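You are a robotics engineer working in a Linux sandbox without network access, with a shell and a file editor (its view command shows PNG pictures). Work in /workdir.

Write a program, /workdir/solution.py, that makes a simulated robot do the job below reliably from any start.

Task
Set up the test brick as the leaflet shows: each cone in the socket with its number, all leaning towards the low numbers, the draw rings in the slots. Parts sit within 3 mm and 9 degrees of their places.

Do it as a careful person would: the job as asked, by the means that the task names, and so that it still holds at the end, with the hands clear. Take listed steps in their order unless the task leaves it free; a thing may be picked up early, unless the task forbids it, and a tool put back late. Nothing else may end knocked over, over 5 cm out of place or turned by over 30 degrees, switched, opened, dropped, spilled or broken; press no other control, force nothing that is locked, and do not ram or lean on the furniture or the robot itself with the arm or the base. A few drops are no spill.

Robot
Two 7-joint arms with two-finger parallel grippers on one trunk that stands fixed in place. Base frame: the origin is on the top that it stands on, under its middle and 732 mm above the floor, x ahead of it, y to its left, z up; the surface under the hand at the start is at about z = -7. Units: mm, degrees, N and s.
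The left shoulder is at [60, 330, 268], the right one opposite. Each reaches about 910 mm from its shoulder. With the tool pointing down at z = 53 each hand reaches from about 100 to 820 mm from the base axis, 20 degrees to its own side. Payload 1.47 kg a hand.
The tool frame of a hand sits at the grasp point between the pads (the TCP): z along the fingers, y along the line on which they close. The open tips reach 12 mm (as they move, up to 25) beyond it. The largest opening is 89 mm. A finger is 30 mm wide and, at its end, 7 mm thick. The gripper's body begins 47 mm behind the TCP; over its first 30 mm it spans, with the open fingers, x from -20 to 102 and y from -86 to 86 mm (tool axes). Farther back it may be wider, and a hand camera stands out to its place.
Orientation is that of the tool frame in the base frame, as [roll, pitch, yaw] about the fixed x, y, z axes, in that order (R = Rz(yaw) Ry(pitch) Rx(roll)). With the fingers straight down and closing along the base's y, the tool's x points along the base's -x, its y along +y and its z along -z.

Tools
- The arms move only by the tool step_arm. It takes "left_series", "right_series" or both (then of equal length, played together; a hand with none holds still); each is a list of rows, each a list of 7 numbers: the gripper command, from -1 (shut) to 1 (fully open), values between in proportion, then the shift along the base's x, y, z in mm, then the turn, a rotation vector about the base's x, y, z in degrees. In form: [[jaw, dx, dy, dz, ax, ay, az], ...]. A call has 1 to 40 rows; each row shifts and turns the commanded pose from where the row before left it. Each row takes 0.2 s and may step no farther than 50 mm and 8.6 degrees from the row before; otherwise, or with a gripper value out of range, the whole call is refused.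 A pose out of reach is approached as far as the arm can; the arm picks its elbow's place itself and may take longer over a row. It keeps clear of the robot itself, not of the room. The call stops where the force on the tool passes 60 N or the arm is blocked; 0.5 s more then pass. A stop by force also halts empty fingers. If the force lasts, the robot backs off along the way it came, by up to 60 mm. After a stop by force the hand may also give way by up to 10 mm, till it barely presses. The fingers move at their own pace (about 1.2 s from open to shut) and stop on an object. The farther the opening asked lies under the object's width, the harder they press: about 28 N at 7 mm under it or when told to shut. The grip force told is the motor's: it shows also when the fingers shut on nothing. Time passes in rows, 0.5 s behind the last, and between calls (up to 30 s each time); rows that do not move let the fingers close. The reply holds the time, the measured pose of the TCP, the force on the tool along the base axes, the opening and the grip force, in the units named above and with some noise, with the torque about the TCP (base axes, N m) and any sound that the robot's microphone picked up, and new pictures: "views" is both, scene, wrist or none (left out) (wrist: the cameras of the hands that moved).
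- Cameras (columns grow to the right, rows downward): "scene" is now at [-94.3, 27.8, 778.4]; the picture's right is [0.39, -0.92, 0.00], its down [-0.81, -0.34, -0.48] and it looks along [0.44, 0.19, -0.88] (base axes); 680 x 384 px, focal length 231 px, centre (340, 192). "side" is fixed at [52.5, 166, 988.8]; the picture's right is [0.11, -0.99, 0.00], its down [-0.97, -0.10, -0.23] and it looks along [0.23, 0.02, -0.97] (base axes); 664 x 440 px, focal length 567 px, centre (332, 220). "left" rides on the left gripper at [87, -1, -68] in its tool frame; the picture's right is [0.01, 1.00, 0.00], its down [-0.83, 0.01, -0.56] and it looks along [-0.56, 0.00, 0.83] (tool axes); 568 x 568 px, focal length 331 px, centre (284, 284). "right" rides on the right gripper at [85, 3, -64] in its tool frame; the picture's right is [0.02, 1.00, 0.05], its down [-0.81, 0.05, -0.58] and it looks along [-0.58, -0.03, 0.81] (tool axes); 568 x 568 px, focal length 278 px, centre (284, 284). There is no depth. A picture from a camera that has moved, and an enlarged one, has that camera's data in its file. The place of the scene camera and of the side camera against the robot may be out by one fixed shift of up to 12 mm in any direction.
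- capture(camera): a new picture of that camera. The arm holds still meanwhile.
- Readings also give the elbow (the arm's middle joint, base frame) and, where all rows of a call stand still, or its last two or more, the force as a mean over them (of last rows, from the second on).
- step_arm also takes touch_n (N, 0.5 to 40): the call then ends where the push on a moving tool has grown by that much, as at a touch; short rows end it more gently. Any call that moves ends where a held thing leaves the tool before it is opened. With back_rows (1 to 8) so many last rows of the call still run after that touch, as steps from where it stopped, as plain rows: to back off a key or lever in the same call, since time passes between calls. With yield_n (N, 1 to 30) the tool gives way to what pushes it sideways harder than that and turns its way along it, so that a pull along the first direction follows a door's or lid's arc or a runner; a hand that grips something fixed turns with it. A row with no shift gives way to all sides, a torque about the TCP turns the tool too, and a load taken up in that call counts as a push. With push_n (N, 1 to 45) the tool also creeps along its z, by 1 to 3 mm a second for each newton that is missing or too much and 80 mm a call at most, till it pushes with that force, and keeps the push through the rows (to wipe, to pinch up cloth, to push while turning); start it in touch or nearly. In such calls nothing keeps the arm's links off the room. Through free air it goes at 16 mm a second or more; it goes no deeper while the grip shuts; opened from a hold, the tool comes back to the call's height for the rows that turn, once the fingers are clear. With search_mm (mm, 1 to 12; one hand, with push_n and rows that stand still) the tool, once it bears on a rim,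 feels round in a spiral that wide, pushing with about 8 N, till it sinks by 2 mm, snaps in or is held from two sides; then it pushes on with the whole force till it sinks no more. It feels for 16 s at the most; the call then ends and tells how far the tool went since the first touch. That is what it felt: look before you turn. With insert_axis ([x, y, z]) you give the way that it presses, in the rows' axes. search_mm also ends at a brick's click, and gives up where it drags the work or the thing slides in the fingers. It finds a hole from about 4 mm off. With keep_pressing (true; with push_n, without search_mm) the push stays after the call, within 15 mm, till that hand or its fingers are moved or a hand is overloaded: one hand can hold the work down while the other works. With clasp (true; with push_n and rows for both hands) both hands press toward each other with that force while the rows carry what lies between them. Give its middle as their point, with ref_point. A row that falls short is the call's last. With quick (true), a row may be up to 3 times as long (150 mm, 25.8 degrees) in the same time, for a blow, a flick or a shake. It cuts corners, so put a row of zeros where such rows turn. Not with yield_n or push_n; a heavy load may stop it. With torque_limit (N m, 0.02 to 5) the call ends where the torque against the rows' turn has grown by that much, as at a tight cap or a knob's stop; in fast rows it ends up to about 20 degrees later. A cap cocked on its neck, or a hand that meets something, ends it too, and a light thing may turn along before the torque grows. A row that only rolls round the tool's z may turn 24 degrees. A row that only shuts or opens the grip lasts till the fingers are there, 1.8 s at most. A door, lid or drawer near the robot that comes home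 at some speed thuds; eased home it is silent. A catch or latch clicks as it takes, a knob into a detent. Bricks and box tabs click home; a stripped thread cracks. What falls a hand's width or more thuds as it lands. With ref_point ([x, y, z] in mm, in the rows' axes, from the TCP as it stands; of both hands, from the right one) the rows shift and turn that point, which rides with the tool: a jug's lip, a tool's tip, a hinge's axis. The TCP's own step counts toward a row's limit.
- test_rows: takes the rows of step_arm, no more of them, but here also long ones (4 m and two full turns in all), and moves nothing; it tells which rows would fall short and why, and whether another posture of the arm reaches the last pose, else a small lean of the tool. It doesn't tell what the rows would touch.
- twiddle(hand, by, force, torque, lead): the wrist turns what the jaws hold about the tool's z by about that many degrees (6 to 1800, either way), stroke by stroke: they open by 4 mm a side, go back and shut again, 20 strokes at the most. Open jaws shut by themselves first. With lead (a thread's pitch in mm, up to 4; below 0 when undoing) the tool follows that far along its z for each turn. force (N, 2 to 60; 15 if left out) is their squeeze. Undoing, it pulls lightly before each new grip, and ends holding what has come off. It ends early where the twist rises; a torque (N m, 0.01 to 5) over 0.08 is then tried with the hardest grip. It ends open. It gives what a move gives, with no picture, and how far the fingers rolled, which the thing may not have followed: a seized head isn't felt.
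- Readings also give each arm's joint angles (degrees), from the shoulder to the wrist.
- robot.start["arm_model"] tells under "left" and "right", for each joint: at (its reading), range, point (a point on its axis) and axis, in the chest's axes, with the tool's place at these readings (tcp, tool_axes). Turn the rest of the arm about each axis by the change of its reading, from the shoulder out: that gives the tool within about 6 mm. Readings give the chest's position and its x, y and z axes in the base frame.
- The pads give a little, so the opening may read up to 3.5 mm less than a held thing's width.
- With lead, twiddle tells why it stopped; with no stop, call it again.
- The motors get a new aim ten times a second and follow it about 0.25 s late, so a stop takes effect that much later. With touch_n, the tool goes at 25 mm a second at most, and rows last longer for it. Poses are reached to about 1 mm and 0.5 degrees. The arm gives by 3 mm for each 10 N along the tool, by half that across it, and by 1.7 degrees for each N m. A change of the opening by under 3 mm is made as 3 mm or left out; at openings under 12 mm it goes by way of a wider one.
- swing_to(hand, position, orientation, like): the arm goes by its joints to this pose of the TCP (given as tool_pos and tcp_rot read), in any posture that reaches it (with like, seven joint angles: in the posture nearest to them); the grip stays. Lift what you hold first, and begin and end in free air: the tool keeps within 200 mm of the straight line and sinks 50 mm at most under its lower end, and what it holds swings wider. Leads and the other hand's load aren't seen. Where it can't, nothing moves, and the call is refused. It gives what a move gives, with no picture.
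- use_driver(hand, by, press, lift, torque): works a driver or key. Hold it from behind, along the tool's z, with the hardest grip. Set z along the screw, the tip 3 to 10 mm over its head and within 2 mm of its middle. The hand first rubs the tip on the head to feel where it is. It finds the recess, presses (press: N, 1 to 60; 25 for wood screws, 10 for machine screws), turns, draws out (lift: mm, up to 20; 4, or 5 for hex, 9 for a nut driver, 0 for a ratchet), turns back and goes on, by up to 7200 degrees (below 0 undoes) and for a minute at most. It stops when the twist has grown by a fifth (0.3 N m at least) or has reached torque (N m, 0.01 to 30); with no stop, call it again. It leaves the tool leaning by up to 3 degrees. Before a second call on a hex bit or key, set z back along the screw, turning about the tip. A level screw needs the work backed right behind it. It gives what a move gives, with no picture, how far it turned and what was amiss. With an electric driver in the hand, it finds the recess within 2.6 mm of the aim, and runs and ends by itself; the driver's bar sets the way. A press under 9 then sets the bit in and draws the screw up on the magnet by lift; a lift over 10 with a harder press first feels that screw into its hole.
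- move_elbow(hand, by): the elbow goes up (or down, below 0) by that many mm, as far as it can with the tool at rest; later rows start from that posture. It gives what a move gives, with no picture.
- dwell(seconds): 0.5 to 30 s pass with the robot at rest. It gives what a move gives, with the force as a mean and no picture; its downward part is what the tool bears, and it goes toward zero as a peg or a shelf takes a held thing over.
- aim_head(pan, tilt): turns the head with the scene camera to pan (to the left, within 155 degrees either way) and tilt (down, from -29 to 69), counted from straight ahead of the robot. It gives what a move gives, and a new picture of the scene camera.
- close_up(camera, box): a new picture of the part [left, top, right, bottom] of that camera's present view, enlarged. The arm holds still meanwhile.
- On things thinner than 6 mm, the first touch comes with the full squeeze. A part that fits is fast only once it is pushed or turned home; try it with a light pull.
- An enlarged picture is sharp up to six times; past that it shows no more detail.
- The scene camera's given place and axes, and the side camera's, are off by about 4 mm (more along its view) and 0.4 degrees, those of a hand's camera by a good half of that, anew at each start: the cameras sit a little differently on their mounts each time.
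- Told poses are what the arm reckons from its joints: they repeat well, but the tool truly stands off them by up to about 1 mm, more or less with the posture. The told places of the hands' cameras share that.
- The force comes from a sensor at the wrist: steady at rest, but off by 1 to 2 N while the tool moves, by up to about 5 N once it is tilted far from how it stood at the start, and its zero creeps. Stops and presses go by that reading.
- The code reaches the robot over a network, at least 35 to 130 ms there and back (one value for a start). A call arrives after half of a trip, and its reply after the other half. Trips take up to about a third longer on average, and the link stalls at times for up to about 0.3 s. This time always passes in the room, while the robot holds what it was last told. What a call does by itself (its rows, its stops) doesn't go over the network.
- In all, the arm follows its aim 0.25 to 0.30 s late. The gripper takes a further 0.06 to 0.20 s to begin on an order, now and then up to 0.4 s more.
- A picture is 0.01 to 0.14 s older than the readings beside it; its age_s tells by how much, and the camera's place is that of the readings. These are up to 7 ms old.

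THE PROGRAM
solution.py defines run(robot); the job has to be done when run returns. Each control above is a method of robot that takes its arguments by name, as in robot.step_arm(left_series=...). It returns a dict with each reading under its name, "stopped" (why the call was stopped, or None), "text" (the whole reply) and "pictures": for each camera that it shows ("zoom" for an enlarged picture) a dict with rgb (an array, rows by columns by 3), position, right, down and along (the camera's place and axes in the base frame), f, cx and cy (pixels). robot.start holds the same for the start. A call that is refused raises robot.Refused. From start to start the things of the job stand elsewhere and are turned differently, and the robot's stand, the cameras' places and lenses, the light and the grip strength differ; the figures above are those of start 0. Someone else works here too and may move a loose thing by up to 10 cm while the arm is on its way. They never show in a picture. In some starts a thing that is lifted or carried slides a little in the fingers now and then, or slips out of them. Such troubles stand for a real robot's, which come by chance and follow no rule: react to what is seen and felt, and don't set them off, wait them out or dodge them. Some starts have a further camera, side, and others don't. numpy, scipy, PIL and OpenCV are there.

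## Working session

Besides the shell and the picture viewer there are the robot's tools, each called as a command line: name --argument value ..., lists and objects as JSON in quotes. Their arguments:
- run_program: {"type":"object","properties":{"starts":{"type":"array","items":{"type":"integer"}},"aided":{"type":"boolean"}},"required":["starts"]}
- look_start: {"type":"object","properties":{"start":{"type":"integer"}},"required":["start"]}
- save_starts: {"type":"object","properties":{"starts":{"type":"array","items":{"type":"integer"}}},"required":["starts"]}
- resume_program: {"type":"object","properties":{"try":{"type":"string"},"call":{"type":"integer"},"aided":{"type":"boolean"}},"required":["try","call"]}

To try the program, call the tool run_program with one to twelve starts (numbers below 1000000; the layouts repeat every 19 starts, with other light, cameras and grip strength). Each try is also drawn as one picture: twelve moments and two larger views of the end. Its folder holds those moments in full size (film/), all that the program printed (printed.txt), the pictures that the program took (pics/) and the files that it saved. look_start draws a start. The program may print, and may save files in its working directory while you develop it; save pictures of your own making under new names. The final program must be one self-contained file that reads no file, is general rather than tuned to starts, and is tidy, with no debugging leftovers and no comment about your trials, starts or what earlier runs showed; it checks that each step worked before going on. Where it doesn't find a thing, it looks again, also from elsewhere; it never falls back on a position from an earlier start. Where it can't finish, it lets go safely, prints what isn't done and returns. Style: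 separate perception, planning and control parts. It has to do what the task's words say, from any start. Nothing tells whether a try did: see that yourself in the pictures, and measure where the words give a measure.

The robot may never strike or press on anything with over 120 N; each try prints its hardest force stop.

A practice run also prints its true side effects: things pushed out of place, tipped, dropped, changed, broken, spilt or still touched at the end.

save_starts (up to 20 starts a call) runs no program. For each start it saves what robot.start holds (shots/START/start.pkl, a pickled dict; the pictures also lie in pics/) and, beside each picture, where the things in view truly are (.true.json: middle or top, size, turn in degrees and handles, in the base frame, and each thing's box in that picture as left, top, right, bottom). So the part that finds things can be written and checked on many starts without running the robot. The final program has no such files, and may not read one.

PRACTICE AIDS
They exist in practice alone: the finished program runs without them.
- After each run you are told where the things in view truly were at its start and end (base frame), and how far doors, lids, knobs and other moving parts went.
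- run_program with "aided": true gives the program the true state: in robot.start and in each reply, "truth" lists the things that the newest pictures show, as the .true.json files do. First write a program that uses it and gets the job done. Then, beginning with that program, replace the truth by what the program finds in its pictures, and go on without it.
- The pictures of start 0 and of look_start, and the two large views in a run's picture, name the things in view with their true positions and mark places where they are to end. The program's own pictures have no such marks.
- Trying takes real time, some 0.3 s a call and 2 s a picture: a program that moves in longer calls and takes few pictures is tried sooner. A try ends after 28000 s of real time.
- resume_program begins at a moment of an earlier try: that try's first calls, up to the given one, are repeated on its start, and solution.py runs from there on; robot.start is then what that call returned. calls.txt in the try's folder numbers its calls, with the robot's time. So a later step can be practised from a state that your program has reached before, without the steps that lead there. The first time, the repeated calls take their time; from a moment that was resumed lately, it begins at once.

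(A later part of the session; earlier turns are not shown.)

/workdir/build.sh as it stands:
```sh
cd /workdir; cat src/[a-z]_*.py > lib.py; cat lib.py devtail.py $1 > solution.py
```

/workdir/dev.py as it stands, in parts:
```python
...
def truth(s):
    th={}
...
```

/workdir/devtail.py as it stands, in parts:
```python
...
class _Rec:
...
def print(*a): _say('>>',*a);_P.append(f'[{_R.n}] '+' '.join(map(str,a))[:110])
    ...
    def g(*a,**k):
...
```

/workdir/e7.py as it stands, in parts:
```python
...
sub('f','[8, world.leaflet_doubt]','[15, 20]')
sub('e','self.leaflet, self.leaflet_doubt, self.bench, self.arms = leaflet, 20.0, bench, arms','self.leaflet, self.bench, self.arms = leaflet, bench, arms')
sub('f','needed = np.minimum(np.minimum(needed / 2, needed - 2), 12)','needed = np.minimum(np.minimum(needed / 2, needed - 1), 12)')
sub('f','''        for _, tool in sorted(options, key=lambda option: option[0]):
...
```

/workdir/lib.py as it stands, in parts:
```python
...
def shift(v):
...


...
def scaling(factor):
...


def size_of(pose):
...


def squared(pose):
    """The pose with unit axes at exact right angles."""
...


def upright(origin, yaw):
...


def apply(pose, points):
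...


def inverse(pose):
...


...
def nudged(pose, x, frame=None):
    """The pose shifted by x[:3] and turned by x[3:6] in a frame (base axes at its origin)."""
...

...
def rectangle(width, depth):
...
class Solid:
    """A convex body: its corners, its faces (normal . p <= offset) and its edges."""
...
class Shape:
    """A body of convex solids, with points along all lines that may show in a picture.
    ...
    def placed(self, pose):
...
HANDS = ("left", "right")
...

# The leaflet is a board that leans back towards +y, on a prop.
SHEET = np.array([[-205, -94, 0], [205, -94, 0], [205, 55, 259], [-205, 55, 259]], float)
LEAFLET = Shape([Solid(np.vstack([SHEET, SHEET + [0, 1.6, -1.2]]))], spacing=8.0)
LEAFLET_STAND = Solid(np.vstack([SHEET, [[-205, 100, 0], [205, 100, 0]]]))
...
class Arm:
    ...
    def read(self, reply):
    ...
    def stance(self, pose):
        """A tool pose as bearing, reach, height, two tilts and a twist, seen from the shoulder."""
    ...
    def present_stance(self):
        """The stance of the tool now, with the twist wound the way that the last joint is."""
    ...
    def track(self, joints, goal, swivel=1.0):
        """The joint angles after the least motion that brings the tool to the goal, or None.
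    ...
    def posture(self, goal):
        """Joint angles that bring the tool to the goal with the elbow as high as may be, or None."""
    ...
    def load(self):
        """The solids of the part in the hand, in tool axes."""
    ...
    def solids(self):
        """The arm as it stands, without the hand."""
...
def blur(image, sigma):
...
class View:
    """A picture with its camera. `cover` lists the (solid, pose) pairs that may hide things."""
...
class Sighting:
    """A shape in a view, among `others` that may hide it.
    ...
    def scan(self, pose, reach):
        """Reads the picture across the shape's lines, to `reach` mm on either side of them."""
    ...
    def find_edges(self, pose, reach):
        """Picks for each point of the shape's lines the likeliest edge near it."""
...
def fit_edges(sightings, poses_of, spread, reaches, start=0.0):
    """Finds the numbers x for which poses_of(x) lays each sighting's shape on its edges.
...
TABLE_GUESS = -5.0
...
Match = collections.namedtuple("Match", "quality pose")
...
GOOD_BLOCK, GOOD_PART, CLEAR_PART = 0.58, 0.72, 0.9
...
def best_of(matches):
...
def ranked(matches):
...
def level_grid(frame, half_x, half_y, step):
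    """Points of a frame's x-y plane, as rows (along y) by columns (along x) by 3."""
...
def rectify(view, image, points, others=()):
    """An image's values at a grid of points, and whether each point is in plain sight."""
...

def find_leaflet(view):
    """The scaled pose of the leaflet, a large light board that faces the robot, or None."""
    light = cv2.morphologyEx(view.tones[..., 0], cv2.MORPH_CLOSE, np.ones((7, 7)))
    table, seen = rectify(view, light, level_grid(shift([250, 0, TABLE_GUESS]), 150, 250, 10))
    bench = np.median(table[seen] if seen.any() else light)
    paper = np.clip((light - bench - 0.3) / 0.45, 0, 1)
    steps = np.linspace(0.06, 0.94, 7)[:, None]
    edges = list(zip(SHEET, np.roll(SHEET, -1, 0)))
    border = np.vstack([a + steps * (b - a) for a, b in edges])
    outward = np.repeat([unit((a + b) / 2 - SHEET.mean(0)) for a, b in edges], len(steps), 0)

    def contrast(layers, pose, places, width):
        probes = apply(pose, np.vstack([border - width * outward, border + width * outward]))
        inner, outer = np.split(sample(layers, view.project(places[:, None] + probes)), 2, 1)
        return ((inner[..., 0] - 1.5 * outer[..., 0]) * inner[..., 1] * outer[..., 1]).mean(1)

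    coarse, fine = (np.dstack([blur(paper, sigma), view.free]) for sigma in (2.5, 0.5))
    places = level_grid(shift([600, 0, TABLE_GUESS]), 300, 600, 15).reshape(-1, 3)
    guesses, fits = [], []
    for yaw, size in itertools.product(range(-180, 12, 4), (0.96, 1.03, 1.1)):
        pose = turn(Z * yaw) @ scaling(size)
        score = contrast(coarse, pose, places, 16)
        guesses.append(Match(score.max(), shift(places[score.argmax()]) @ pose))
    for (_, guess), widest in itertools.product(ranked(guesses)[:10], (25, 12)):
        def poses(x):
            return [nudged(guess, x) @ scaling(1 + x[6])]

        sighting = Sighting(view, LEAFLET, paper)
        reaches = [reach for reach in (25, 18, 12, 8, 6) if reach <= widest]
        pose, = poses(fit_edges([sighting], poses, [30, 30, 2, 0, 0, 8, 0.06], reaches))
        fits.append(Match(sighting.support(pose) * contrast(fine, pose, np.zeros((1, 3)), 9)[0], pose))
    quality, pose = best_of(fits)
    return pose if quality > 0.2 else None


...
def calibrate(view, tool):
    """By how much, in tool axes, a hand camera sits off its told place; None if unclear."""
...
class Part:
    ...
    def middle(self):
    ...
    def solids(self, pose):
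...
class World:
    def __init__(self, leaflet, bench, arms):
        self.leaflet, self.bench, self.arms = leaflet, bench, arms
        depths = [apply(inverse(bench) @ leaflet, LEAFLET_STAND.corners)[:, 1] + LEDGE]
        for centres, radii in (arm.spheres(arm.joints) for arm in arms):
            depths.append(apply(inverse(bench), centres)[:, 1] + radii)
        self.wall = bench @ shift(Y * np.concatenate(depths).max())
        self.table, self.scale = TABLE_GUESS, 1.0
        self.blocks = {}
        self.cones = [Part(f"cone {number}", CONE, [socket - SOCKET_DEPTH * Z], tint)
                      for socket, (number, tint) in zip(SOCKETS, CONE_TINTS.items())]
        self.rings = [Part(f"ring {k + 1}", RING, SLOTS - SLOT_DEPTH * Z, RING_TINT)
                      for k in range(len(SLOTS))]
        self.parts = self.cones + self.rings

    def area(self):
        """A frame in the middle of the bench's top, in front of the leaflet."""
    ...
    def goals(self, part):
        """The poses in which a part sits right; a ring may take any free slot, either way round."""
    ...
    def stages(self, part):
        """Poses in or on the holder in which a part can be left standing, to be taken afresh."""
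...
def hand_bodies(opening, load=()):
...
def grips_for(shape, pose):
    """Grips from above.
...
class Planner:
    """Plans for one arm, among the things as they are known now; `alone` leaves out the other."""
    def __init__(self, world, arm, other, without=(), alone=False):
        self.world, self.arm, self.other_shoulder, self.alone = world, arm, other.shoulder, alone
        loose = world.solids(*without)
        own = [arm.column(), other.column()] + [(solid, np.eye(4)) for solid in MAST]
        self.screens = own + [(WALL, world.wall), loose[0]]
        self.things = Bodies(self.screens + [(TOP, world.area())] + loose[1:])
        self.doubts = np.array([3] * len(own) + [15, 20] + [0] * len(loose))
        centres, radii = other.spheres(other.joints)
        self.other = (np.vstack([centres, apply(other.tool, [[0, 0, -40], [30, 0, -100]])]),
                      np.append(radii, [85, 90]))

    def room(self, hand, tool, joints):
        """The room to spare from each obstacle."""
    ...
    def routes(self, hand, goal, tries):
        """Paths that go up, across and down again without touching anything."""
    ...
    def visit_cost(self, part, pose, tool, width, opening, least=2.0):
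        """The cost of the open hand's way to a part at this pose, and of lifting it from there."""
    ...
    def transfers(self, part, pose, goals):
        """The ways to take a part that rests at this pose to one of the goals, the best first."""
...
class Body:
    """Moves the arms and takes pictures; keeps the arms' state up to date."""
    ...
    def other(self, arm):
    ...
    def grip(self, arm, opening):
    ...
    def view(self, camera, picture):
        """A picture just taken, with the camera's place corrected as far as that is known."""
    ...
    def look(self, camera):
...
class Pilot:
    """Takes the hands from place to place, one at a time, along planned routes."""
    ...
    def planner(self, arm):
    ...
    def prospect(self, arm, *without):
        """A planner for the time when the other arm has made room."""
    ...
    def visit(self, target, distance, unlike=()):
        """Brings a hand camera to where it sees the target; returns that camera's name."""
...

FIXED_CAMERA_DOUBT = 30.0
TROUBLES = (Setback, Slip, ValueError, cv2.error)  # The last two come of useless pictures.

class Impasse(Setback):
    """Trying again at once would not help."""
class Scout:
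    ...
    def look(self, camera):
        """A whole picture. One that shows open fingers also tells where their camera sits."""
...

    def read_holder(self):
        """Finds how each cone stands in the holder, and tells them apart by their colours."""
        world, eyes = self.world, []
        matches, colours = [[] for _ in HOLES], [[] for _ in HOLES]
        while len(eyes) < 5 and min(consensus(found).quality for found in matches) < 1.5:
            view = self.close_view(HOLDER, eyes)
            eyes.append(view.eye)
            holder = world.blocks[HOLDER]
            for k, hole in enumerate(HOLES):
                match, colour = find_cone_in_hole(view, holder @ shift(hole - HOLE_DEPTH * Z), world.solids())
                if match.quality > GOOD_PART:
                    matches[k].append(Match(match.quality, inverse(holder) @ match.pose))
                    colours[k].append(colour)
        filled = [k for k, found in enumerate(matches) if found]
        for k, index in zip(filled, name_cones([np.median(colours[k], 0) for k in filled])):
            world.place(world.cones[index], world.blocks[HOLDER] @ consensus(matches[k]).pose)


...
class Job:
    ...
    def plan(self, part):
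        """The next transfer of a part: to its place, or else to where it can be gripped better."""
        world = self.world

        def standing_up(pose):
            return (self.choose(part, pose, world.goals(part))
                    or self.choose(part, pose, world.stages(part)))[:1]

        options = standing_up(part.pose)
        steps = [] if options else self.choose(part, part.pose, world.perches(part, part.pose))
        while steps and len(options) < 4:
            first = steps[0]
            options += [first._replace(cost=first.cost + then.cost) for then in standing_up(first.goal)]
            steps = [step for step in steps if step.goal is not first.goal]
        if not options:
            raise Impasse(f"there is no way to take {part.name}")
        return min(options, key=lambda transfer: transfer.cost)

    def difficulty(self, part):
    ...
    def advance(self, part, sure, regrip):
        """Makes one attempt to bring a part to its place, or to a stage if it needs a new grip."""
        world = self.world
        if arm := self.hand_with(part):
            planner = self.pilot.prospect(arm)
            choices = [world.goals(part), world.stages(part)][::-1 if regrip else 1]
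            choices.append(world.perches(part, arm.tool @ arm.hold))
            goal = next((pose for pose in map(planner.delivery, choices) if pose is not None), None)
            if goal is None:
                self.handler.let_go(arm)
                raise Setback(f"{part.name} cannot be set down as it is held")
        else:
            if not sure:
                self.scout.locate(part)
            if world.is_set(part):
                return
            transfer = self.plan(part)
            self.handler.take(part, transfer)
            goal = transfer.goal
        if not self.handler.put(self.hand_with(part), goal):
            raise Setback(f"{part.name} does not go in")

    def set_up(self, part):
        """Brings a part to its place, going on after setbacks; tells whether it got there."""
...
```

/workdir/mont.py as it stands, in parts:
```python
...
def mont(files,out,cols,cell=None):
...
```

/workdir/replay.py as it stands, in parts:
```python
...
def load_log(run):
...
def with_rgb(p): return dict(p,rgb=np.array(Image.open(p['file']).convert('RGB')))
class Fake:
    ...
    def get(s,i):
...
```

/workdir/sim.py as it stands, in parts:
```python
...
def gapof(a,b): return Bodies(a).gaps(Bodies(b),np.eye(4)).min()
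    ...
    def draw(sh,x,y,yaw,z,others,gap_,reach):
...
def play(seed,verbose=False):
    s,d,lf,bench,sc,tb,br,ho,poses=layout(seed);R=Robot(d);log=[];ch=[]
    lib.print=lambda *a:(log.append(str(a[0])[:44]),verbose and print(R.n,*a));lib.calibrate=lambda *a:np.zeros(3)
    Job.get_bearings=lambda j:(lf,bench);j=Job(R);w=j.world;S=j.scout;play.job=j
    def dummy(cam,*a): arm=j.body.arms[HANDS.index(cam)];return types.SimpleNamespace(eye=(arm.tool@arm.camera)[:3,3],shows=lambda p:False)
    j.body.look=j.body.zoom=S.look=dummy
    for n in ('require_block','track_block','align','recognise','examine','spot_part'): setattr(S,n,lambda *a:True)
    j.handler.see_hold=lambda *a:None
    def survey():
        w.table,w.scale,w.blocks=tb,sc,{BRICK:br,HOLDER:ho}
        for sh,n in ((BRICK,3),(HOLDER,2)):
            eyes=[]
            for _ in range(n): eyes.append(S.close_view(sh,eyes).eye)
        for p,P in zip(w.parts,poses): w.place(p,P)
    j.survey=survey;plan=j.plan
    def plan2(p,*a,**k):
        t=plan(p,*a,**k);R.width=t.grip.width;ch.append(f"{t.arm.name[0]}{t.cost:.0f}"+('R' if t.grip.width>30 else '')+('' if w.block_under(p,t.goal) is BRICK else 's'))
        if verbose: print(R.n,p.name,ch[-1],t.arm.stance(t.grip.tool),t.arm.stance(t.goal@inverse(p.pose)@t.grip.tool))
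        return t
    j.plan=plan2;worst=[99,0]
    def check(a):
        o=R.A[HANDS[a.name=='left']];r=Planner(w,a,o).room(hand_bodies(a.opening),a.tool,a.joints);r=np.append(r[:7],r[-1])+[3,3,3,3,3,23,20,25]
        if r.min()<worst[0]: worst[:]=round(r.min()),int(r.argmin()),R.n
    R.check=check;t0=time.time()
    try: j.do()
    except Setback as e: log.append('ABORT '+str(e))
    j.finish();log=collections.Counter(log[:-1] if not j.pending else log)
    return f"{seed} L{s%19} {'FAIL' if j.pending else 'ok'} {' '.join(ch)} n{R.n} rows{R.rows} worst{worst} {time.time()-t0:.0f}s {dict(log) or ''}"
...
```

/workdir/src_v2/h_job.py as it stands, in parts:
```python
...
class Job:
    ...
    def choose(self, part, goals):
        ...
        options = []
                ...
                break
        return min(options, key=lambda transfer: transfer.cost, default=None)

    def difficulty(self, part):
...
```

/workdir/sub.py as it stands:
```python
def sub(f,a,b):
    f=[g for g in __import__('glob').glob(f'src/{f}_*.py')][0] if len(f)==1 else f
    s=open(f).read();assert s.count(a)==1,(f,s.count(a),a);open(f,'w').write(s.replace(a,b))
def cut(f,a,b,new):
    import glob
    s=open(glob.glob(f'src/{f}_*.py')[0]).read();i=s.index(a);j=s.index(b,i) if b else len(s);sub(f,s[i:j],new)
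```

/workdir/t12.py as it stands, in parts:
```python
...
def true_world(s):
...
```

View /workdir/v/a.png

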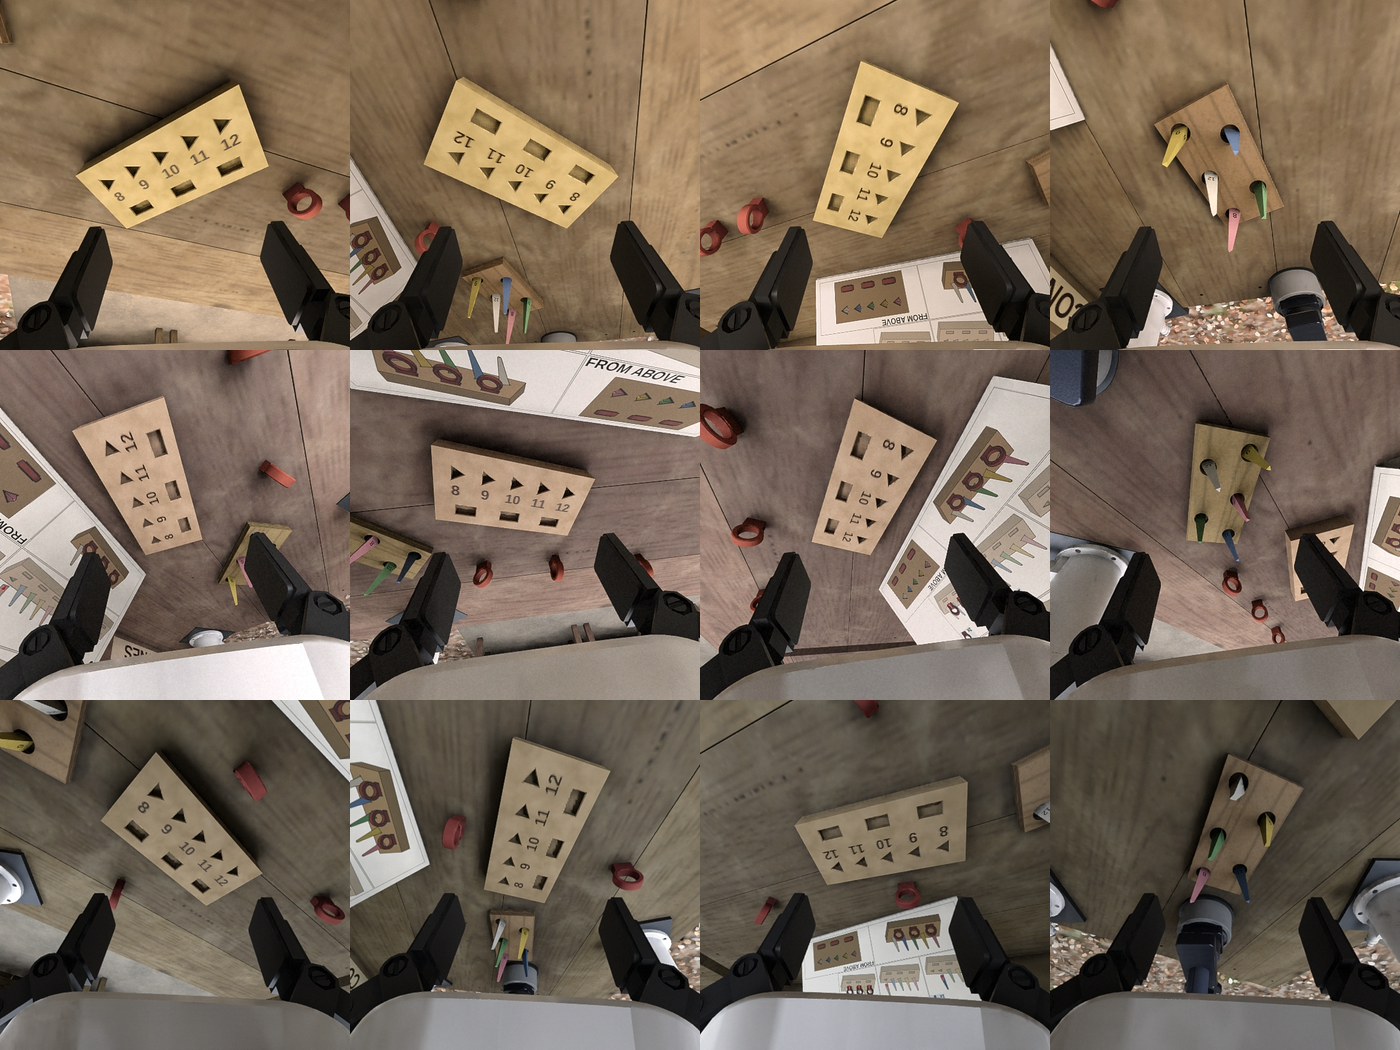

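```bash
cd /workdir && export OMP_NUM_THREADS=1 && cp -r src src_v4 && cat > t48.py <<'E'
from sim import *
for s in range(19):
    if s not in B: continue
    w=true_world(s);L=[t for t in truth(s) if t['name']=='leaflet'][0]
    lf=upright([*L['centre'][:2],w.table],L['yaw'])@scaling(L['size'][0]/410)
    print(s,[ (round(gapof([(LEAFLET_STAND,lf)],p.solids(p.pose))),apply(inverse(lf),p.middle())[:2]) for p in w.rings if p.pose is not None],[round(gapof([(LEAFLET_STAND,lf)],sh.placed(P))) for sh,P in w.blocks.items()])
E
python3 t48.py; sed -i 's/\[15, 20\]/[15, 4]/' lib.py; (python3 sim.py 12 36 54 65 84 > a.txt & python3 sim.py 114 144 149 153 > b.txt; wait); cat a.txt b.txt; sh build.sh
```

```text
0 [(42, array([-117., -157.])), (228, array([ 142., -367.])), (84, array([ 100., -208.]))] [124, 69]
1 [(201, array([ -78., -364.])), (213, array([ 254., -339.])), (221, array([  64., -346.]))] [37, 122]
2 [(245, array([ 266., -426.])), (128, array([ 247., -256.])), (29, array([  10., -143.]))] [23, 76]
3 [(54, array([ 270., -175.])), (229, array([ 340., -398.])), (294, array([ 150., -517.]))] [103, 24]
4 [(208, array([ 306., -321.])), (237, array([ -64., -381.])), (105, array([ 161., -227.]))] [111, 80]
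5 [(111, array([  59., -223.])), (281, array([ 284., -407.])), (297, array([  76., -435.]))] [112, 148]
6 [(32, array([ 115., -150.])), (91, array([  73., -220.])), (250, array([ -47., -458.]))] [144, 80]
7 [(262, array([  73., -382.])), (111, array([336., -41.])), (93, array([ 332., -116.]))] [54, 52]
8 [(78, array([ 112., -209.])), (168, array([ 199., -297.])), (139, array([ 253., -266.]))] [109, 178]
9 [(295, array([ 160., -433.])), (63, array([  35., -172.])), (227, array([  40., -392.]))] [85, 95]
10 [(250, array([ 142., -391.])), (74, array([ 293., -177.])), (24, array([252., -47.]))] [114, 210]
11 [(251, array([ 106., -413.])), (59, array([ 138., -168.])), (83, array([  69., -194.]))] [142, 101]
12 [(279, array([ 166., -440.])), (64, array([  59., -186.])), (130, array([ 269., -291.]))] [134, 92]
13 [(155, array([ 295., -276.])), (44, array([ -97., -160.])), (163, array([ 203., -296.]))] [84, 73]
14 [(300, array([  79., -459.])), (141, array([ 255., -282.])), (263, array([ -75., -419.]))] [48, 172]
15 [(268, array([-188., -441.])), (48, array([-125., -163.])), (102, array([ 162., -245.]))] [86, 113]
16 [(284, array([ 122., -441.])), (86, array([ 112., -205.])), (168, array([ 168., -331.]))] [160, 35]
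17 [(238, array([ 236., -381.])), (206, array([ 151., -338.])), (103, array([ 185., -249.]))] [53]
18 [(186, array([ 397., -196.])), (120, array([ 231., -237.])), (275, array([ 132., -397.]))] [85, 231]
12 L15 ok r3 r3 r3 r3 r3 r7 r3 r3 n150 rows812 worst[26, 6, 95] 12s 
36 L2 ok l3 l3 l3 l3 l3 r10 l3 l4 n166 rows938 worst[29, 5, 123] 14s 
54 L17 FAIL r2 r3 r3 r2 r3 r3 r3 n135 rows702 worst[6, 5, 1] 15s {'there is no way to take ring 1': 2, 'Not done: ring 1.': 1}
65 L9 ok l3 l3 l3 l3 l3 r12 l4 l4 n160 rows934 worst[27, 6, 100] 14s 
84 L17 ok r3 r3 r3 r3 r3 r4 r2 r11Rs r3 n165 rows859 worst[31, 6, 132] 15s 
114 L9 ok l3 l4 l3 l3 l3 r10 l4 l7R l5 n160 rows878 worst[25, 4, 124] 16s {'the right arm has no clear way': 1}
144 L17 ok r4 r4 r3 r3 r4 r8R r9 r3 n148 rows845 worst[10, 5, 1] 14s 
149 L17 FAIL r2 r3 r3 r3 r3 r3 r3 n133 rows700 worst[5, 5, 1] 16s {'there is no way to take ring 1': 2, 'Not done: ring 1.': 1}
153 L1 FAIL r2 r3 r3 r3 r3 r2 r2 n134 rows686 worst[47, 7, 1] 16s {'there is no way to take ring 2': 2, 'Not done: ring 2.': 1}
```

```bash
cd /workdir && export OMP_NUM_THREADS=1 && sed -i 's/\[15, 20\]/[15, 4]/' lib.py; python3 t46.py 54:5 149:5 153:6; sh build.sh; python3 simplot.py 54:5 149:5 153:6 88:0 12:7 36:6 3:0 53:0
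```

```text
54:5 right [(-999, 'reach', 43, 15.9), (-999, 'reach', 43, 15.9), (-999, 'reach', 43, 15.9), (-999, 'reach', 43, 15.9)]
54:5 left [(-33, 'leaflet0', 43, 7.3), (-58, 'leaflet0', 43, 9.0), (-58, 'leaflet0', 43, 7.6), (-62, 'leaflet0', 43, 8.7)]
149:5 right [(-3, 'leaflet0', 14, 2.7), (-4, 'leaflet0', 14, 3.0), (-8, 'leaflet0', 14, 4.7), (-8, 'leaflet0', 14, 4.4)]
149:5 left [(-40, 'leaflet0', 14, 9.9), (-40, 'leaflet0', 14, 9.6), (-47, 'leaflet0', 14, 6.8), (-47, 'leaflet0', 14, 6.5)]
153:6 right [(-12, 'leaflet0', 45, 8.7), (-24, 'leaflet0', 45, 10.4), (-39, 'leaflet0', 45, 12.5), (-45, 'leaflet0', 45, 9.0)]
153:6 left [(-999, 'reach', 45, 15.9), (-999, 'reach', 45, 15.9), (-999, 'reach', 45, 15.9), (-999, 'reach', 45, 15.9)]
```

View /workdir/v/a.png

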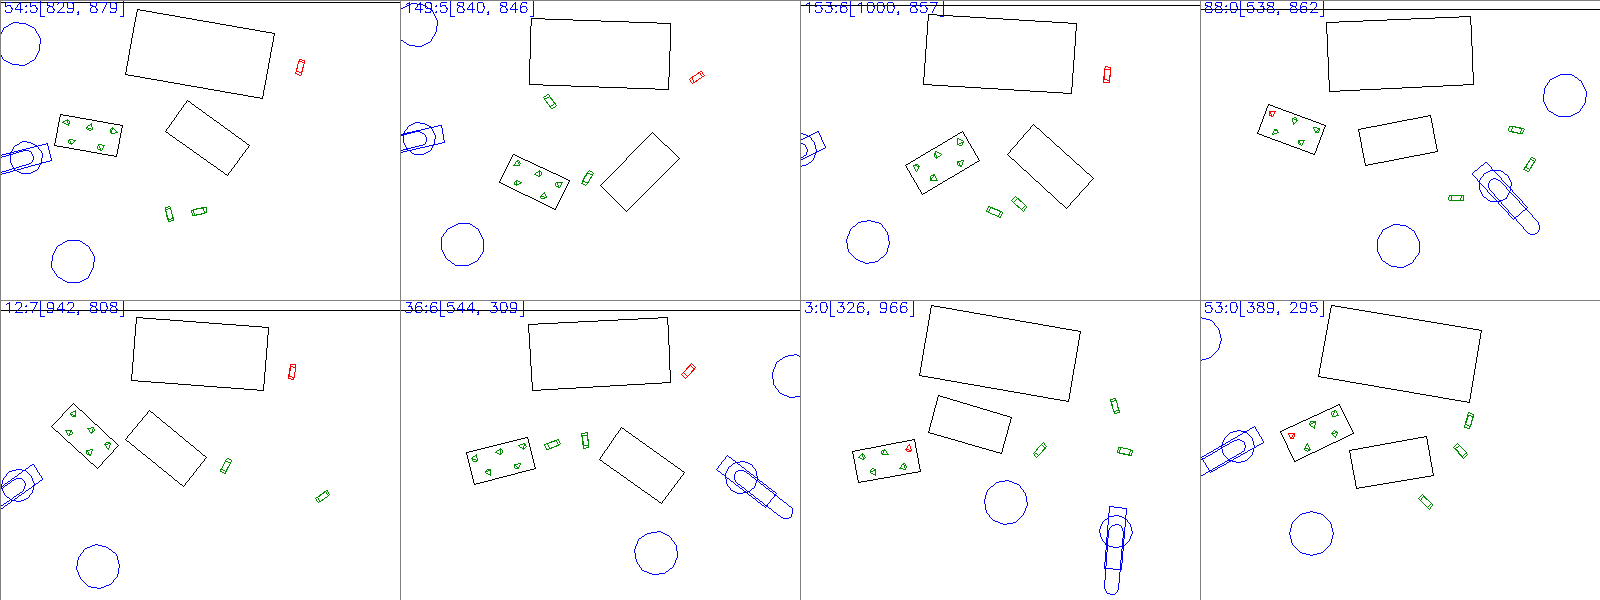

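```bash
cd /workdir && export OMP_NUM_THREADS=1 && cat > e.py <<'E'
from sub import *
cut('d','def find_leaflet(view):','    steps = np.linspace(0.06','''def leaflet_sighting(view, area):
    """The leaflet is much lighter than the bench, which lies round the level frame `area`."""
    light = cv2.morphologyEx(view.tones[..., 0], cv2.MORPH_CLOSE, np.ones((7, 7)))
    table, seen = rectify(view, light, level_grid(area, 150, 250, 10))
    bench = np.median(table[seen] if seen.any() else light)
    return Sighting(view, LEAFLET, np.clip((light - bench - 0.3) / 0.45, 0, 1))


def fit_leaflet(sightings, guess, reaches):
    def poses(x):
        return [nudged(guess, x) @ scaling(1 + x[6])] * len(sightings)

    pose = poses(fit_edges(sightings, poses, [30, 30, 2, 0, 0, 8, 0.06], reaches))[0]
    return Match(min(sighting.support(pose) for sighting in sightings), pose)


def find_leaflet(view):
    """The scaled pose of the leaflet, a large light board that faces the robot, or None."""
    sighting = leaflet_sighting(view, shift([250, 0, TABLE_GUESS]))
''')
sub('d','np.dstack([blur(paper, sigma), view.free])','np.dstack([blur(sighting.likeness, sigma), view.free])')
cut('d','''    for (_, guess), widest in itertools.product(ranked(guesses)[:10], (25, 12)):''','    quality, pose = best_of(fits)','''    for (_, guess), first in itertools.product(ranked(guesses)[:10], (0, 2)):
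        support, pose = fit_leaflet([sighting], guess, (25, 18, 12, 8, 6)[first:])
        fits.append(Match(support * contrast(fine, pose, np.zeros((1, 3)), 9)[0], pose))
''')
E
python3 e.py; sh build.sh; cat > t49.py <<'E'
from t12 import *
import replay,re
def lviews(run,n=5):
    L=replay.load_log(run);d=dict(L[0][2]);d['pictures']={c:replay.with_rgb(p) for c,p in d['pictures'].items()}
    b=Body(type('R',(),dict(start=d)))
    for a in b.arms: a.correction=calibrate(View(b.pictures[a.name]),a.tool)
    P=find_leaflet(b.view('scene',b.pictures['scene']));V=[];T=None
    for nm,a,r in L:
        T=T or next((t for t in r.get('truth') or [] if t['name']=='leaflet'),None)
        for arm in b.arms:
            if arm.name+'_tool_pos' in r: arm.read(r)
        if nm=='capture' and a['camera'] in HANDS and len(V)<n: V.append(b.view(a['camera'],replay.with_rgb(r['pictures'][a['camera']])))
    return P,V,upright([*T['centre'][:2],T['foot_top_z'][0]],T['yaw'])@scaling(T['size'][0]/410)
if __name__=='__main__':
  ims=[]
  for run in sorted(glob.glob(f'runs/{sys.argv[1]}*')):
    P,V,T=lviews(run);P[2,3]=T[2,3]
    S=[leaflet_sighting(v,squared(P)@shift(-250*Y)) for v in V];S=[s for s in S if (q:=s.scan(P,5)) is not None and len(q.index)>35]
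    if not S: print(run,'none');continue
    m=fit_leaflet(S,P,(25,18,12,8,5,3,2))
    print(run[5:],len(S),round(m.quality,2),np.abs(apply(inverse(T)@P,SHEET)-SHEET).max().round(),(apply(inverse(T)@m.pose,SHEET)-SHEET).round().ravel())
    for s in S: s.find_edges(m.pose,3);ims.append(draw(s,m.pose))
  mont(ims[:6],'v/a.png',3,480)
E
python3 t49.py 02[02]
```

```text
020_start111 3 0.0 18.0 [-1. -0.  3. -6.  2.  3. -7.  1. -0. -2. -2. -0.]
020_start112 3 0.77 6.0 [ 1. -2.  3.  4.  1.  3.  3.  2.  5.  0. -1.  5.]
020_start113 2 0.63 7.0 [-5.  3.  0. -3.  4.  0. -3.  5.  2. -5.  3.  2.]
020_start114 3 0.21 5.0 [7. 3. 0. 8. 1. 0. 9. 2. 1. 7. 3. 1.]
020_start115 4 0.52 20.0 [ -3.   1.   2.  -9.   4.   2. -10.   2.  -2.  -4.  -1.  -2.]
020_start116 4 0.8 26.0 [-0.  2.  5.  1. -0.  5.  1.  0.  5.  0.  2.  5.]
020_start51 1 0.97 8.0 [-4.  9.  0.  4.  4.  0.  6.  8.  6. -3. 12.  6.]
020_start55 3 0.97 10.0 [-0. -1.  4.  2.  1.  4.  2.  2.  5. -1. -0.  5.]
022_start115 4 0.53 20.0 [-2. -1.  3.  1.  1.  3. -0.  2.  4. -3. -0.  4.]
022_start116 4 0.88 26.0 [-1.  2.  5.  1.  0.  5.  1.  1.  6. -0.  3.  6.]
022_start118 3 0.82 7.0 [4. 1. 1. 4. 3. 1. 4. 3. 2. 3. 1. 2.]
022_start129 2 0.99 10.0 [-4.  2.  0. -5.  1.  0. -4.  1. -0. -4.  2. -0.]
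022_start150 3 0.95 7.0 [-2. -2.  2.  2.  0.  2.  1.  2.  4. -2. -0.  4.]
022_start51 1 0.94 8.0 [-4.  9.  0.  5.  4.  0.  6.  8.  6. -3. 12.  6.]
```

View /workdir/v/a.png

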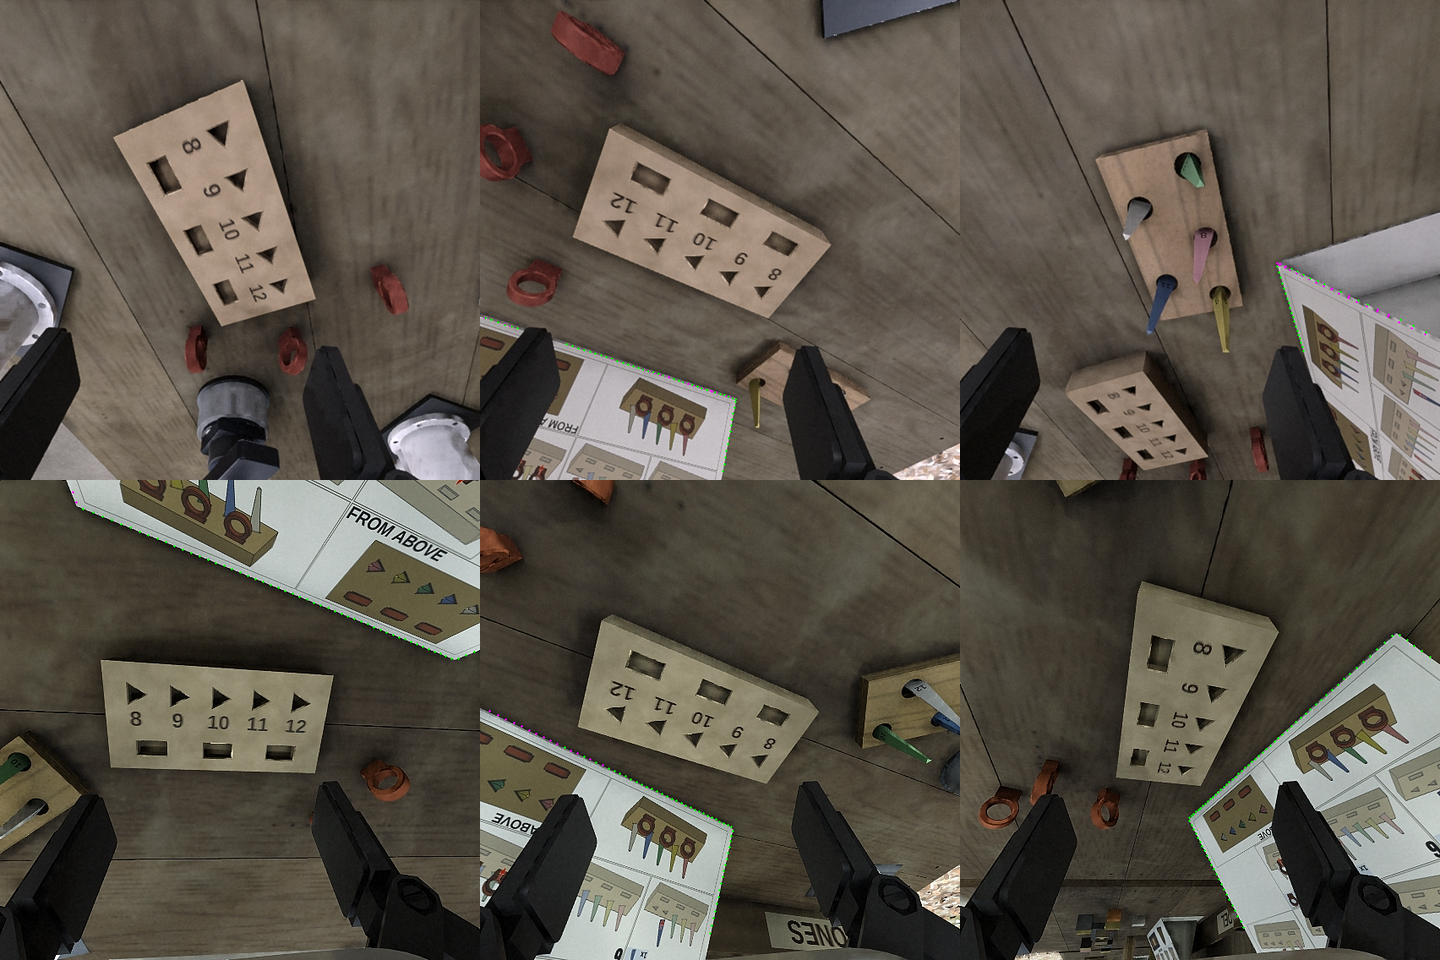

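```bash
cd /workdir && export OMP_NUM_THREADS=1 && cat > t50.py <<'E'
from t49 import *
for run in sorted(glob.glob(f'runs/{sys.argv[1]}*')):
    P,V,T=lviews(run,30)
    S=[leaflet_sighting(v,squared(T)@shift(-250*Y)) for v in V];S=[s for s in S if (q:=s.scan(T,5)) is not None and len(q.index)>35]
    if not S: continue
    F=squared(T)@shift(-94*size_of(T)*Y)
    poses=lambda x:[nudged(T,x,F)@shift(-94*Y)@scaling(1+x[6])@shift(94*Y)]*len(S)
    x=fit_edges(S,poses,[10,10,10,5,0,5,.05],(12,8,5,3,2,1.5,1));print(run[5:],len(S),x.round(3),np.mean([s.support(poses(x)[0]) for s in S]).round(2))
E
python3 t50.py 02[02]
```

```text
020_start111 10 [-0.25  0.11  2.69  0.    0.   -0.03  0.  ] 0.91
020_start112 13 [ 0.94 -1.04  5.7  -0.2   0.    0.38  0.  ] 0.88
020_start113 11 [ 1.05 -0.65  4.83  0.48  0.    0.14  0.  ] 0.82
020_start114 10 [ 0.07 -1.    4.62 -0.06  0.   -0.27 -0.  ] 0.82
020_start115 14 [-0.82  0.39  5.21 -0.28  0.    0.43  0.  ] 0.78
020_start116 11 [-0.42  0.62  5.95  0.    0.   -0.26  0.  ] 0.89
020_start51 7 [ 0.62  0.58  4.72  0.45  0.   -0.33  0.  ] 0.8
020_start55 14 [ 1.16 -0.78  4.9  -0.11  0.    0.31  0.  ] 0.93
022_start115 14 [-0.67 -0.    3.08 -0.06  0.    0.34  0.  ] 0.79
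022_start116 12 [-0.35  0.7   5.74 -0.09  0.   -0.26  0.  ] 0.93
022_start118 11 [ 0.14 -0.32  4.94  0.13  0.    0.23  0.  ] 0.88
022_start129 9 [-0.49 -0.4   3.48  0.12  0.   -0.05  0.  ] 0.89
022_start150 14 [ 0.29 -0.75  3.84 -0.18  0.    0.32  0.  ] 0.94
022_start51 6 [ 0.35  0.29  4.95  0.37  0.   -0.31  0.  ] 0.85
```

```bash
cd /workdir && export OMP_NUM_THREADS=1 && cat > e.py <<'E'
from sub import *
cut('b','# The leaflet is a board','BALL = ','''# The leaflet is folded like a tent; its printed sheet leans back towards +y.
SHEET = np.array([[-205, -94, 4], [205, -94, 4], [205, 55, 263], [-205, 55, 263]], float)
LEAFLET = Shape([Solid(np.vstack([SHEET, SHEET + [0, 1.6, -1.2]]))], spacing=8.0)
LEAFLET_STAND = Solid(np.vstack([SHEET, rectangle(410, 194) + 3 * Y]))
''')
sub('e','''        self.leaflet, self.bench, self.arms = leaflet, bench, arms
''','''        self.leaflet, self.leaflet_doubt, self.bench, self.arms = leaflet, 20.0, bench, arms
''')
sub('f','[15, 20] + [0] * len(loose))','[15, world.leaflet_doubt] + [0] * len(loose))')
sub('h','''    def read_holder(self):''','''    def measure_leaflet(self):
        """Looks at the leaflet's front corners, so that the hands may come closer to it."""
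        world, sightings = self.world, []
        for corner in apply(world.leaflet, SHEET[:2] * [0.7, 1.4, 1]):
            view = self.look(self.pilot.visit(corner, 360))
            sightings.append(leaflet_sighting(view, world.area()))
        match = fit_leaflet(sightings, shift(Z * (world.table - world.leaflet[2, 3])) @ world.leaflet,
                            (25, 18, 12, 8, 5, 3, 2))
        if match.quality > GOOD_BLOCK:
            world.leaflet, world.leaflet_doubt = match.pose, HAND_CAMERA_DOUBT

    def read_holder(self):''')
sub('h','FIXED_CAMERA_DOUBT = 30.0\n','FIXED_CAMERA_DOUBT, HAND_CAMERA_DOUBT = 30.0, 4.0\n')
sub('h','''        if not options:
            raise Impasse(f"there is no way to take {part.name}")
        return min(options, key=lambda transfer: transfer.cost)
''','''        return min(options, key=lambda transfer: transfer.cost, default=None)
''')
sub('h','''        """The next transfer of a part: to its place, or else to where it can be gripped better."""''','''        """A part's next transfer, if any: to its place, or else to where it can be gripped better."""''')
sub('h','''            transfer = self.plan(part)
''','''            transfer = self.plan(part)
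            if transfer is None and world.leaflet_doubt > HAND_CAMERA_DOUBT:
                self.scout.measure_leaflet()
                transfer = self.plan(part)
            if transfer is None:
                raise Impasse(f"there is no way to take {part.name}")
''')
sub('sim.py',"t=plan(p,*a,**k);R.width=t.grip.width;","t=plan(p,*a,**k)\n        if t is None: return t\n        R.width=t.grip.width;")
sub('sim.py',"lib.calibrate=lambda *a:np.zeros(3)","lib.calibrate=lambda *a:np.zeros(3);lib.leaflet_sighting=lambda *a:0;lib.fit_leaflet=lambda S,g,r:(ch.append('ML'),Match(1,g))[1]")
E
python3 e.py; sh build.sh;  (python3 sim.py 12 36 65 84 > a.txt & python3 sim.py 114 144 > b.txt; python3 sim.py 88 -v | head -8 >> b.txt; wait); cat a.txt b.txt
```

```text
12 L15 ok r3 r3 r3 r3 r3 r3 r3 ML r7s r3 n169 rows931 worst[25, 6, 134] 16s 
36 L2 ok l3 l3 l3 l3 l3 l3 l3 ML r10 l6 n182 rows1047 worst[23, 6, 166] 18s {'the right arm has no clear way': 1, 'ring 2 cannot be set down as it is held': 1}
65 L9 FAIL l3 l3 l3 l3 l3 l4 l4 ML n147 rows770 worst[24, 6, 98] 21s {'there is no way to take ring 1': 2, 'Not done: ring 1.': 1}
84 L17 ok r3 r3 r3 r3 r3 r4 r2 ML r11Rs r3 n169 rows881 worst[32, 6, 136] 16s 
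114 L9 ok l3 l4 l3 l3 l3 l6R l5 ML r10 l5 n164 rows915 worst[25, 4, 95] 18s {'the right arm has no clear way': 1}
144 L17 ok r4 r4 r3 r3 r4 r8R r3 ML r8s r3 n169 rows943 worst[10, 5, 1] 17s 
14 cone 8 l2 [  2. 539.  56.  -5.   1. -15.] [-26. 331.  69.  -5.   0.  -5.]
29 cone 9 l3 [ -6. 413.  57.  -5.  -5.  44.] [-33. 334.  70.  -4.   6. -58.]
44 cone 10 l3 [ -3. 477.  57.   6.  -3. -27.] [-40. 338.  70.  -5.   6. 129.]
59 cone 11 l4 [  5. 498.  57.   3.   6.  62.] [ -46.  338.   70.   -2.   -7. -104.]
76 cone 12 l3 [  2. 422.  57.  -2.   7. -70.] [-52. 359.  70.  -6.   5. -39.]
95 ring 3 r12R [112. 228.  37. -25.   4. -98.] [ 66. 579.  58. -25.   3. -97.]
108 the right arm has no clear way
110 the right arm has no clear way
```

```bash
cd /workdir && export OMP_NUM_THREADS=1 && cat t42.py; cat > t51.py <<'E'
from sim import *
NAMES=['owncol','othercol','foot','mast','clamp','wall','leaflet','top','brick','holder']
class Halt(BaseException): pass
d0=Pilot.drive
def drive(p,arm,goals,tries=64):
    try: return d0(p,arm,goals,tries)
    except Setback:
        if tries<64: raise
        P=p.planner(arm);h=hand_bodies(arm.opening,arm.load());print('from',arm.present_stance(),arm.joints,'to',arm.stance(goals[0]),arm.posture(goals[0]),'other',p.body.other(arm).present_stance());why=[]
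        def rehearse(hand,joints,path,needed):
            for T in path:
                j0=joints;joints=arm.track(joints,T)
                if joints is None: why.append(f'reach {arm.stance(T)} {j0}');return
                r=P.room(hand,T,joints)-needed
                if r.min()<0: why.append(f"{'other' if r.argmin()==len(r)-1 else (NAMES+['part']*30)[r.argmin()]} {needed[r.argmin()]:.0f} {r.min():.0f} {arm.stance(T)} {joints}");return
        P.rehearse=rehearse;list(P.routes(h,goals[0],64));print(*why[:5],collections.Counter(w.split()[0] for w in why),sep='\n');raise Halt
Pilot.drive=drive
for x in sys.argv[1:]:
    try: print(play(int(x)))
    except Halt: print(x,play.job.body.robot.n)
E
python3 t51.py 88 36 114; python3 t46.py 65:5; python3 sim.py 88 -v | grep -v "no clear" | tail -12
```

```text
"""why no route: run n"""
import sys,replay,numpy as np
run='runs/'+sys.argv[1].replace('_','_start');n=int(sys.argv[2])
m=replay.module(run+'/solution.py');m._ECHO=True;m._print=lambda *a:None
reh=m.Planner.rehearse;c=[0]
def r2(s,hand,joints,path,needed):
    r=reh(s,hand,joints,path,needed)
    if m._R.n>=n-int(sys.argv[3]) and c[0]<14:
        c[0]+=1;a=s.arm
        if c[0]==1: print('from',a.present_stance(),joints,'\nto',a.stance(path[-1]),a.posture(path[-1]),'\nneeded',needed)
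        if r is not None: print(m._R.n,'ok',r);return r
        for k,t in enumerate(path):
            j=a.track(joints,t)
            if j is None: print(m._R.n,'  reach',k,len(path),a.stance(t),joints);break
            joints=j;ro=s.room(hand,t,j)
            if (ro<needed).any(): print(m._R.n,'  room',k,len(path),np.flatnonzero(ro<needed),ro[ro<needed],a.stance(t),j);break
    return r
m.Planner.rehearse=r2
F=replay.Fake(run,n)
try: m.run(F)
except replay.End: pass
for nm,k,r in F.L[n-3:n+1]:
    if nm=='test_rows': print(r['text'][:400])
from [112. 228.  57. -25.   4. -98.] [ 72. -42.  73. 169.  27.  44.  99.] to [ 66. 579. 187. -25.   3. -97.] [ 75.  28.   0.  88. -25.  73. 115.] other [ 50. 500. 330.  -0.  -0.   0.]
mast 12 -11 [109. 252. 187. -25.   4. -98.] [ 73. -54.  51. 156.  15.  70.  91.]
mast 12 -12 [109. 252. 247. -25.   4. -98.] [ 73. -56.  44. 148.  10.  79.  88.]
mast 12 -11 [109. 250. 187. -25.   4. -98.] [ 73. -54.  50. 156.  15.  70.  91.]
mast 12 -11 [110. 253. 187. -25.   4. -98.] [ 73. -54.  51. 156.  15.  69.  91.]
wall 12 -19 [112. 176. 154. -25.   4. -98.] [ 94. -69.  47. 169.  19.  77.  94.]
Counter({'wall': 32, 'mast': 28, 'clamp': 4})
88 109
from [ 34. 305.  64.  20. -15.  52.] [  12.  -16.   17.  167.   63.   29. -113.] to [ 78. 525. 194. -24.  -6. -75.] [ 87.  11.   0. 112. -30.  58. 101.] other [ 50. 500. 330.  -0.  -0.  60.]
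mast 12 -6 [ 70. 489. 194. -17.  -8. -54.] [-21. -45.  86. 122.  35.  56.  33.]
mast 12 -7 [ 70. 489. 254. -17.  -8. -54.] [-21. -49.  78. 116.  36.  67.  29.]
mast 12 -2 [ 70. 430. 194. -17.  -8. -54.] [ -9. -53.  76. 133.  42.  60.  27.]
mast 12 -20 [ 73. 563. 194. -19.  -7. -61.] [-38. -44. 103. 105.  28.  57.  47.]
mast 12 -8 [ 68. 461. 194. -14.  -8. -47.] [-19. -53.  79. 127.  45.  61.  17.]
Counter({'mast': 36, 'leaflet': 16, 'owncol': 8, 'wall': 4})
36 152
from [ 20. 300. 330.   0.  -0. 134.] [  28.  -35.   -6.  131.   -3.   84. -131.] to [  19.  245.   90.    7.   -9. -142.] [ 14. -42.   0. 179.  14.  35. 126.] other [ 75. 500. 330.   0.   0. 112.]
leaflet 10 -0 [ 19. 267. 237.   4.  -6. -28.] [-12. -51.  21. 154.  23.  72.   5.]
wall 12 -0 [ 19. 266. 277.   5.  -6. -36.] [-15. -53.  21. 148.  23.  80.  11.]
mast 12 -14 [  19.  221.  117.    7.   -9. -142.] [-37. -83.  53. 175.  64.  86.  89.]
leaflet 10 -0 [ 19. 306. 269.   3.  -4.  28.] [  3. -38.  12. 143.  11.  71. -39.]
mast 12 -3 [  19.  244.  184.    7.   -9. -120.] [-39. -74.  41. 164.  50.  85.  73.]
Counter({'wall': 30, 'mast': 23, 'owncol': 9, 'leaflet': 2})
114 137
65:5 left [(12, 'leaflet0', 41, 9.5), (11, 'leaflet0', 41, 7.7), (11, 'leaflet0', 41, 7.4), (10, 'othercol1', 41, 12.6)]
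65:5 right [(11, 'leaflet0', 41, 7.7), (11, 'leaflet0', 41, 7.4), (7, 'top0', 41, 7.6), (7, 'top0', 41, 7.3)]
220 ring 1 r14R [  82.  179.   37.   14.   14. -136.] [ 66. 517.  58.   3.  20. -97.]
229 ring 1 r15 [ 82. 178.  40.   9.   8. -47.] [ 66. 516.  61.   2.  12.  -7.]
238 ring 1 r15 [ 82. 180.  39.  18.  17. -46.] [ 66. 519.  60.   3.  25.  -7.]
247 ring 1 r15R [ 82. 179.  37.  14.  14.  44.] [ 66. 517.  58.   3.  20.  83.]
256 ring 1 r15 [ 82. 178.  40.   9.   8. 133.] [ 66. 574.  61.  -1. -12.  -7.]
265 ring 1 r16R [  85.  180.   37.  -17.   19. -139.] [ 65. 577.  58.  25.  -3.  84.]
291 ring 3 r13R [112. 228.  34. -25.   4.  82.] [ 67. 513.  58. -25.   3.  82.]
317 ring 3 r18R [112. 228.  34. -25.   4.  82.] [ 67. 513.  58. -25.   3.  82.]
336 ring 3 r19R [112. 228.  34. -25.   4. -98.] [ 66. 511.  58.  25.  -3.  83.]
342 ring 3 r22R [112. 228.  34. -25.   4. -98.] [ 66. 511.  58.  25.  -3.  83.]
351 ring 3 r24R [112. 228.  34. -25.   4.  82.] [ 67. 513.  58. -25.   3.  82.]
366 Not done: ring 3.
```

```bash
cd /workdir && export OMP_NUM_THREADS=1 && cat > t52.py <<'E'
from sim import *
NAMES=['owncol','othercol','foot','mast','clamp','wall','leaflet','top','brick','holder']
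for x in sys.argv[1:]:
    seed,k=map(int,x.split(':'));play(seed);j=play.job;p=j.world.parts[k];print(apply(inverse(j.world.leaflet),p.middle()))
    for a in j.pilot.arms:
      for P in (Planner(j.world,a,j.body.other(a),[p],alone=True),j.pilot.prospect(a,p)):
        c=sorted((round(P.visit_cost(p,p.pose,g.tool,g.width,g.width+10),1),round(g.width),round(g.cost)) for g in grips_for(p.shape,p.pose))
        print(a.name,P.alone,a.present_stance(),np.array(c[:3]).ravel(),len(P.transfers(p,p.pose,j.world.goals(p))),len(P.transfers(p,p.pose,j.world.stages(p))))
E
python3 t52.py 65:5
```

```text
[253.  12.  25.]
left True [ 75. 500. 330.  -0.   0. -22.] [ 2. 41.  6.  2. 41.  8.  2. 41.  7.] 6 71
left False [ 75. 500. 330.  -0.   0. -22.] [inf 14.  0. inf 14.  0. inf 14.  0.] 0 0
right True [ 30. 300. 330.   0.  -0. 134.] [ 3. 14.  2.  4. 41. 11.  4. 41. 12.] 0 0
right False [ 30. 300. 330.   0.  -0. 134.] [ 3. 14.  2.  4. 41. 11.  4. 41. 12.] 0 0
```

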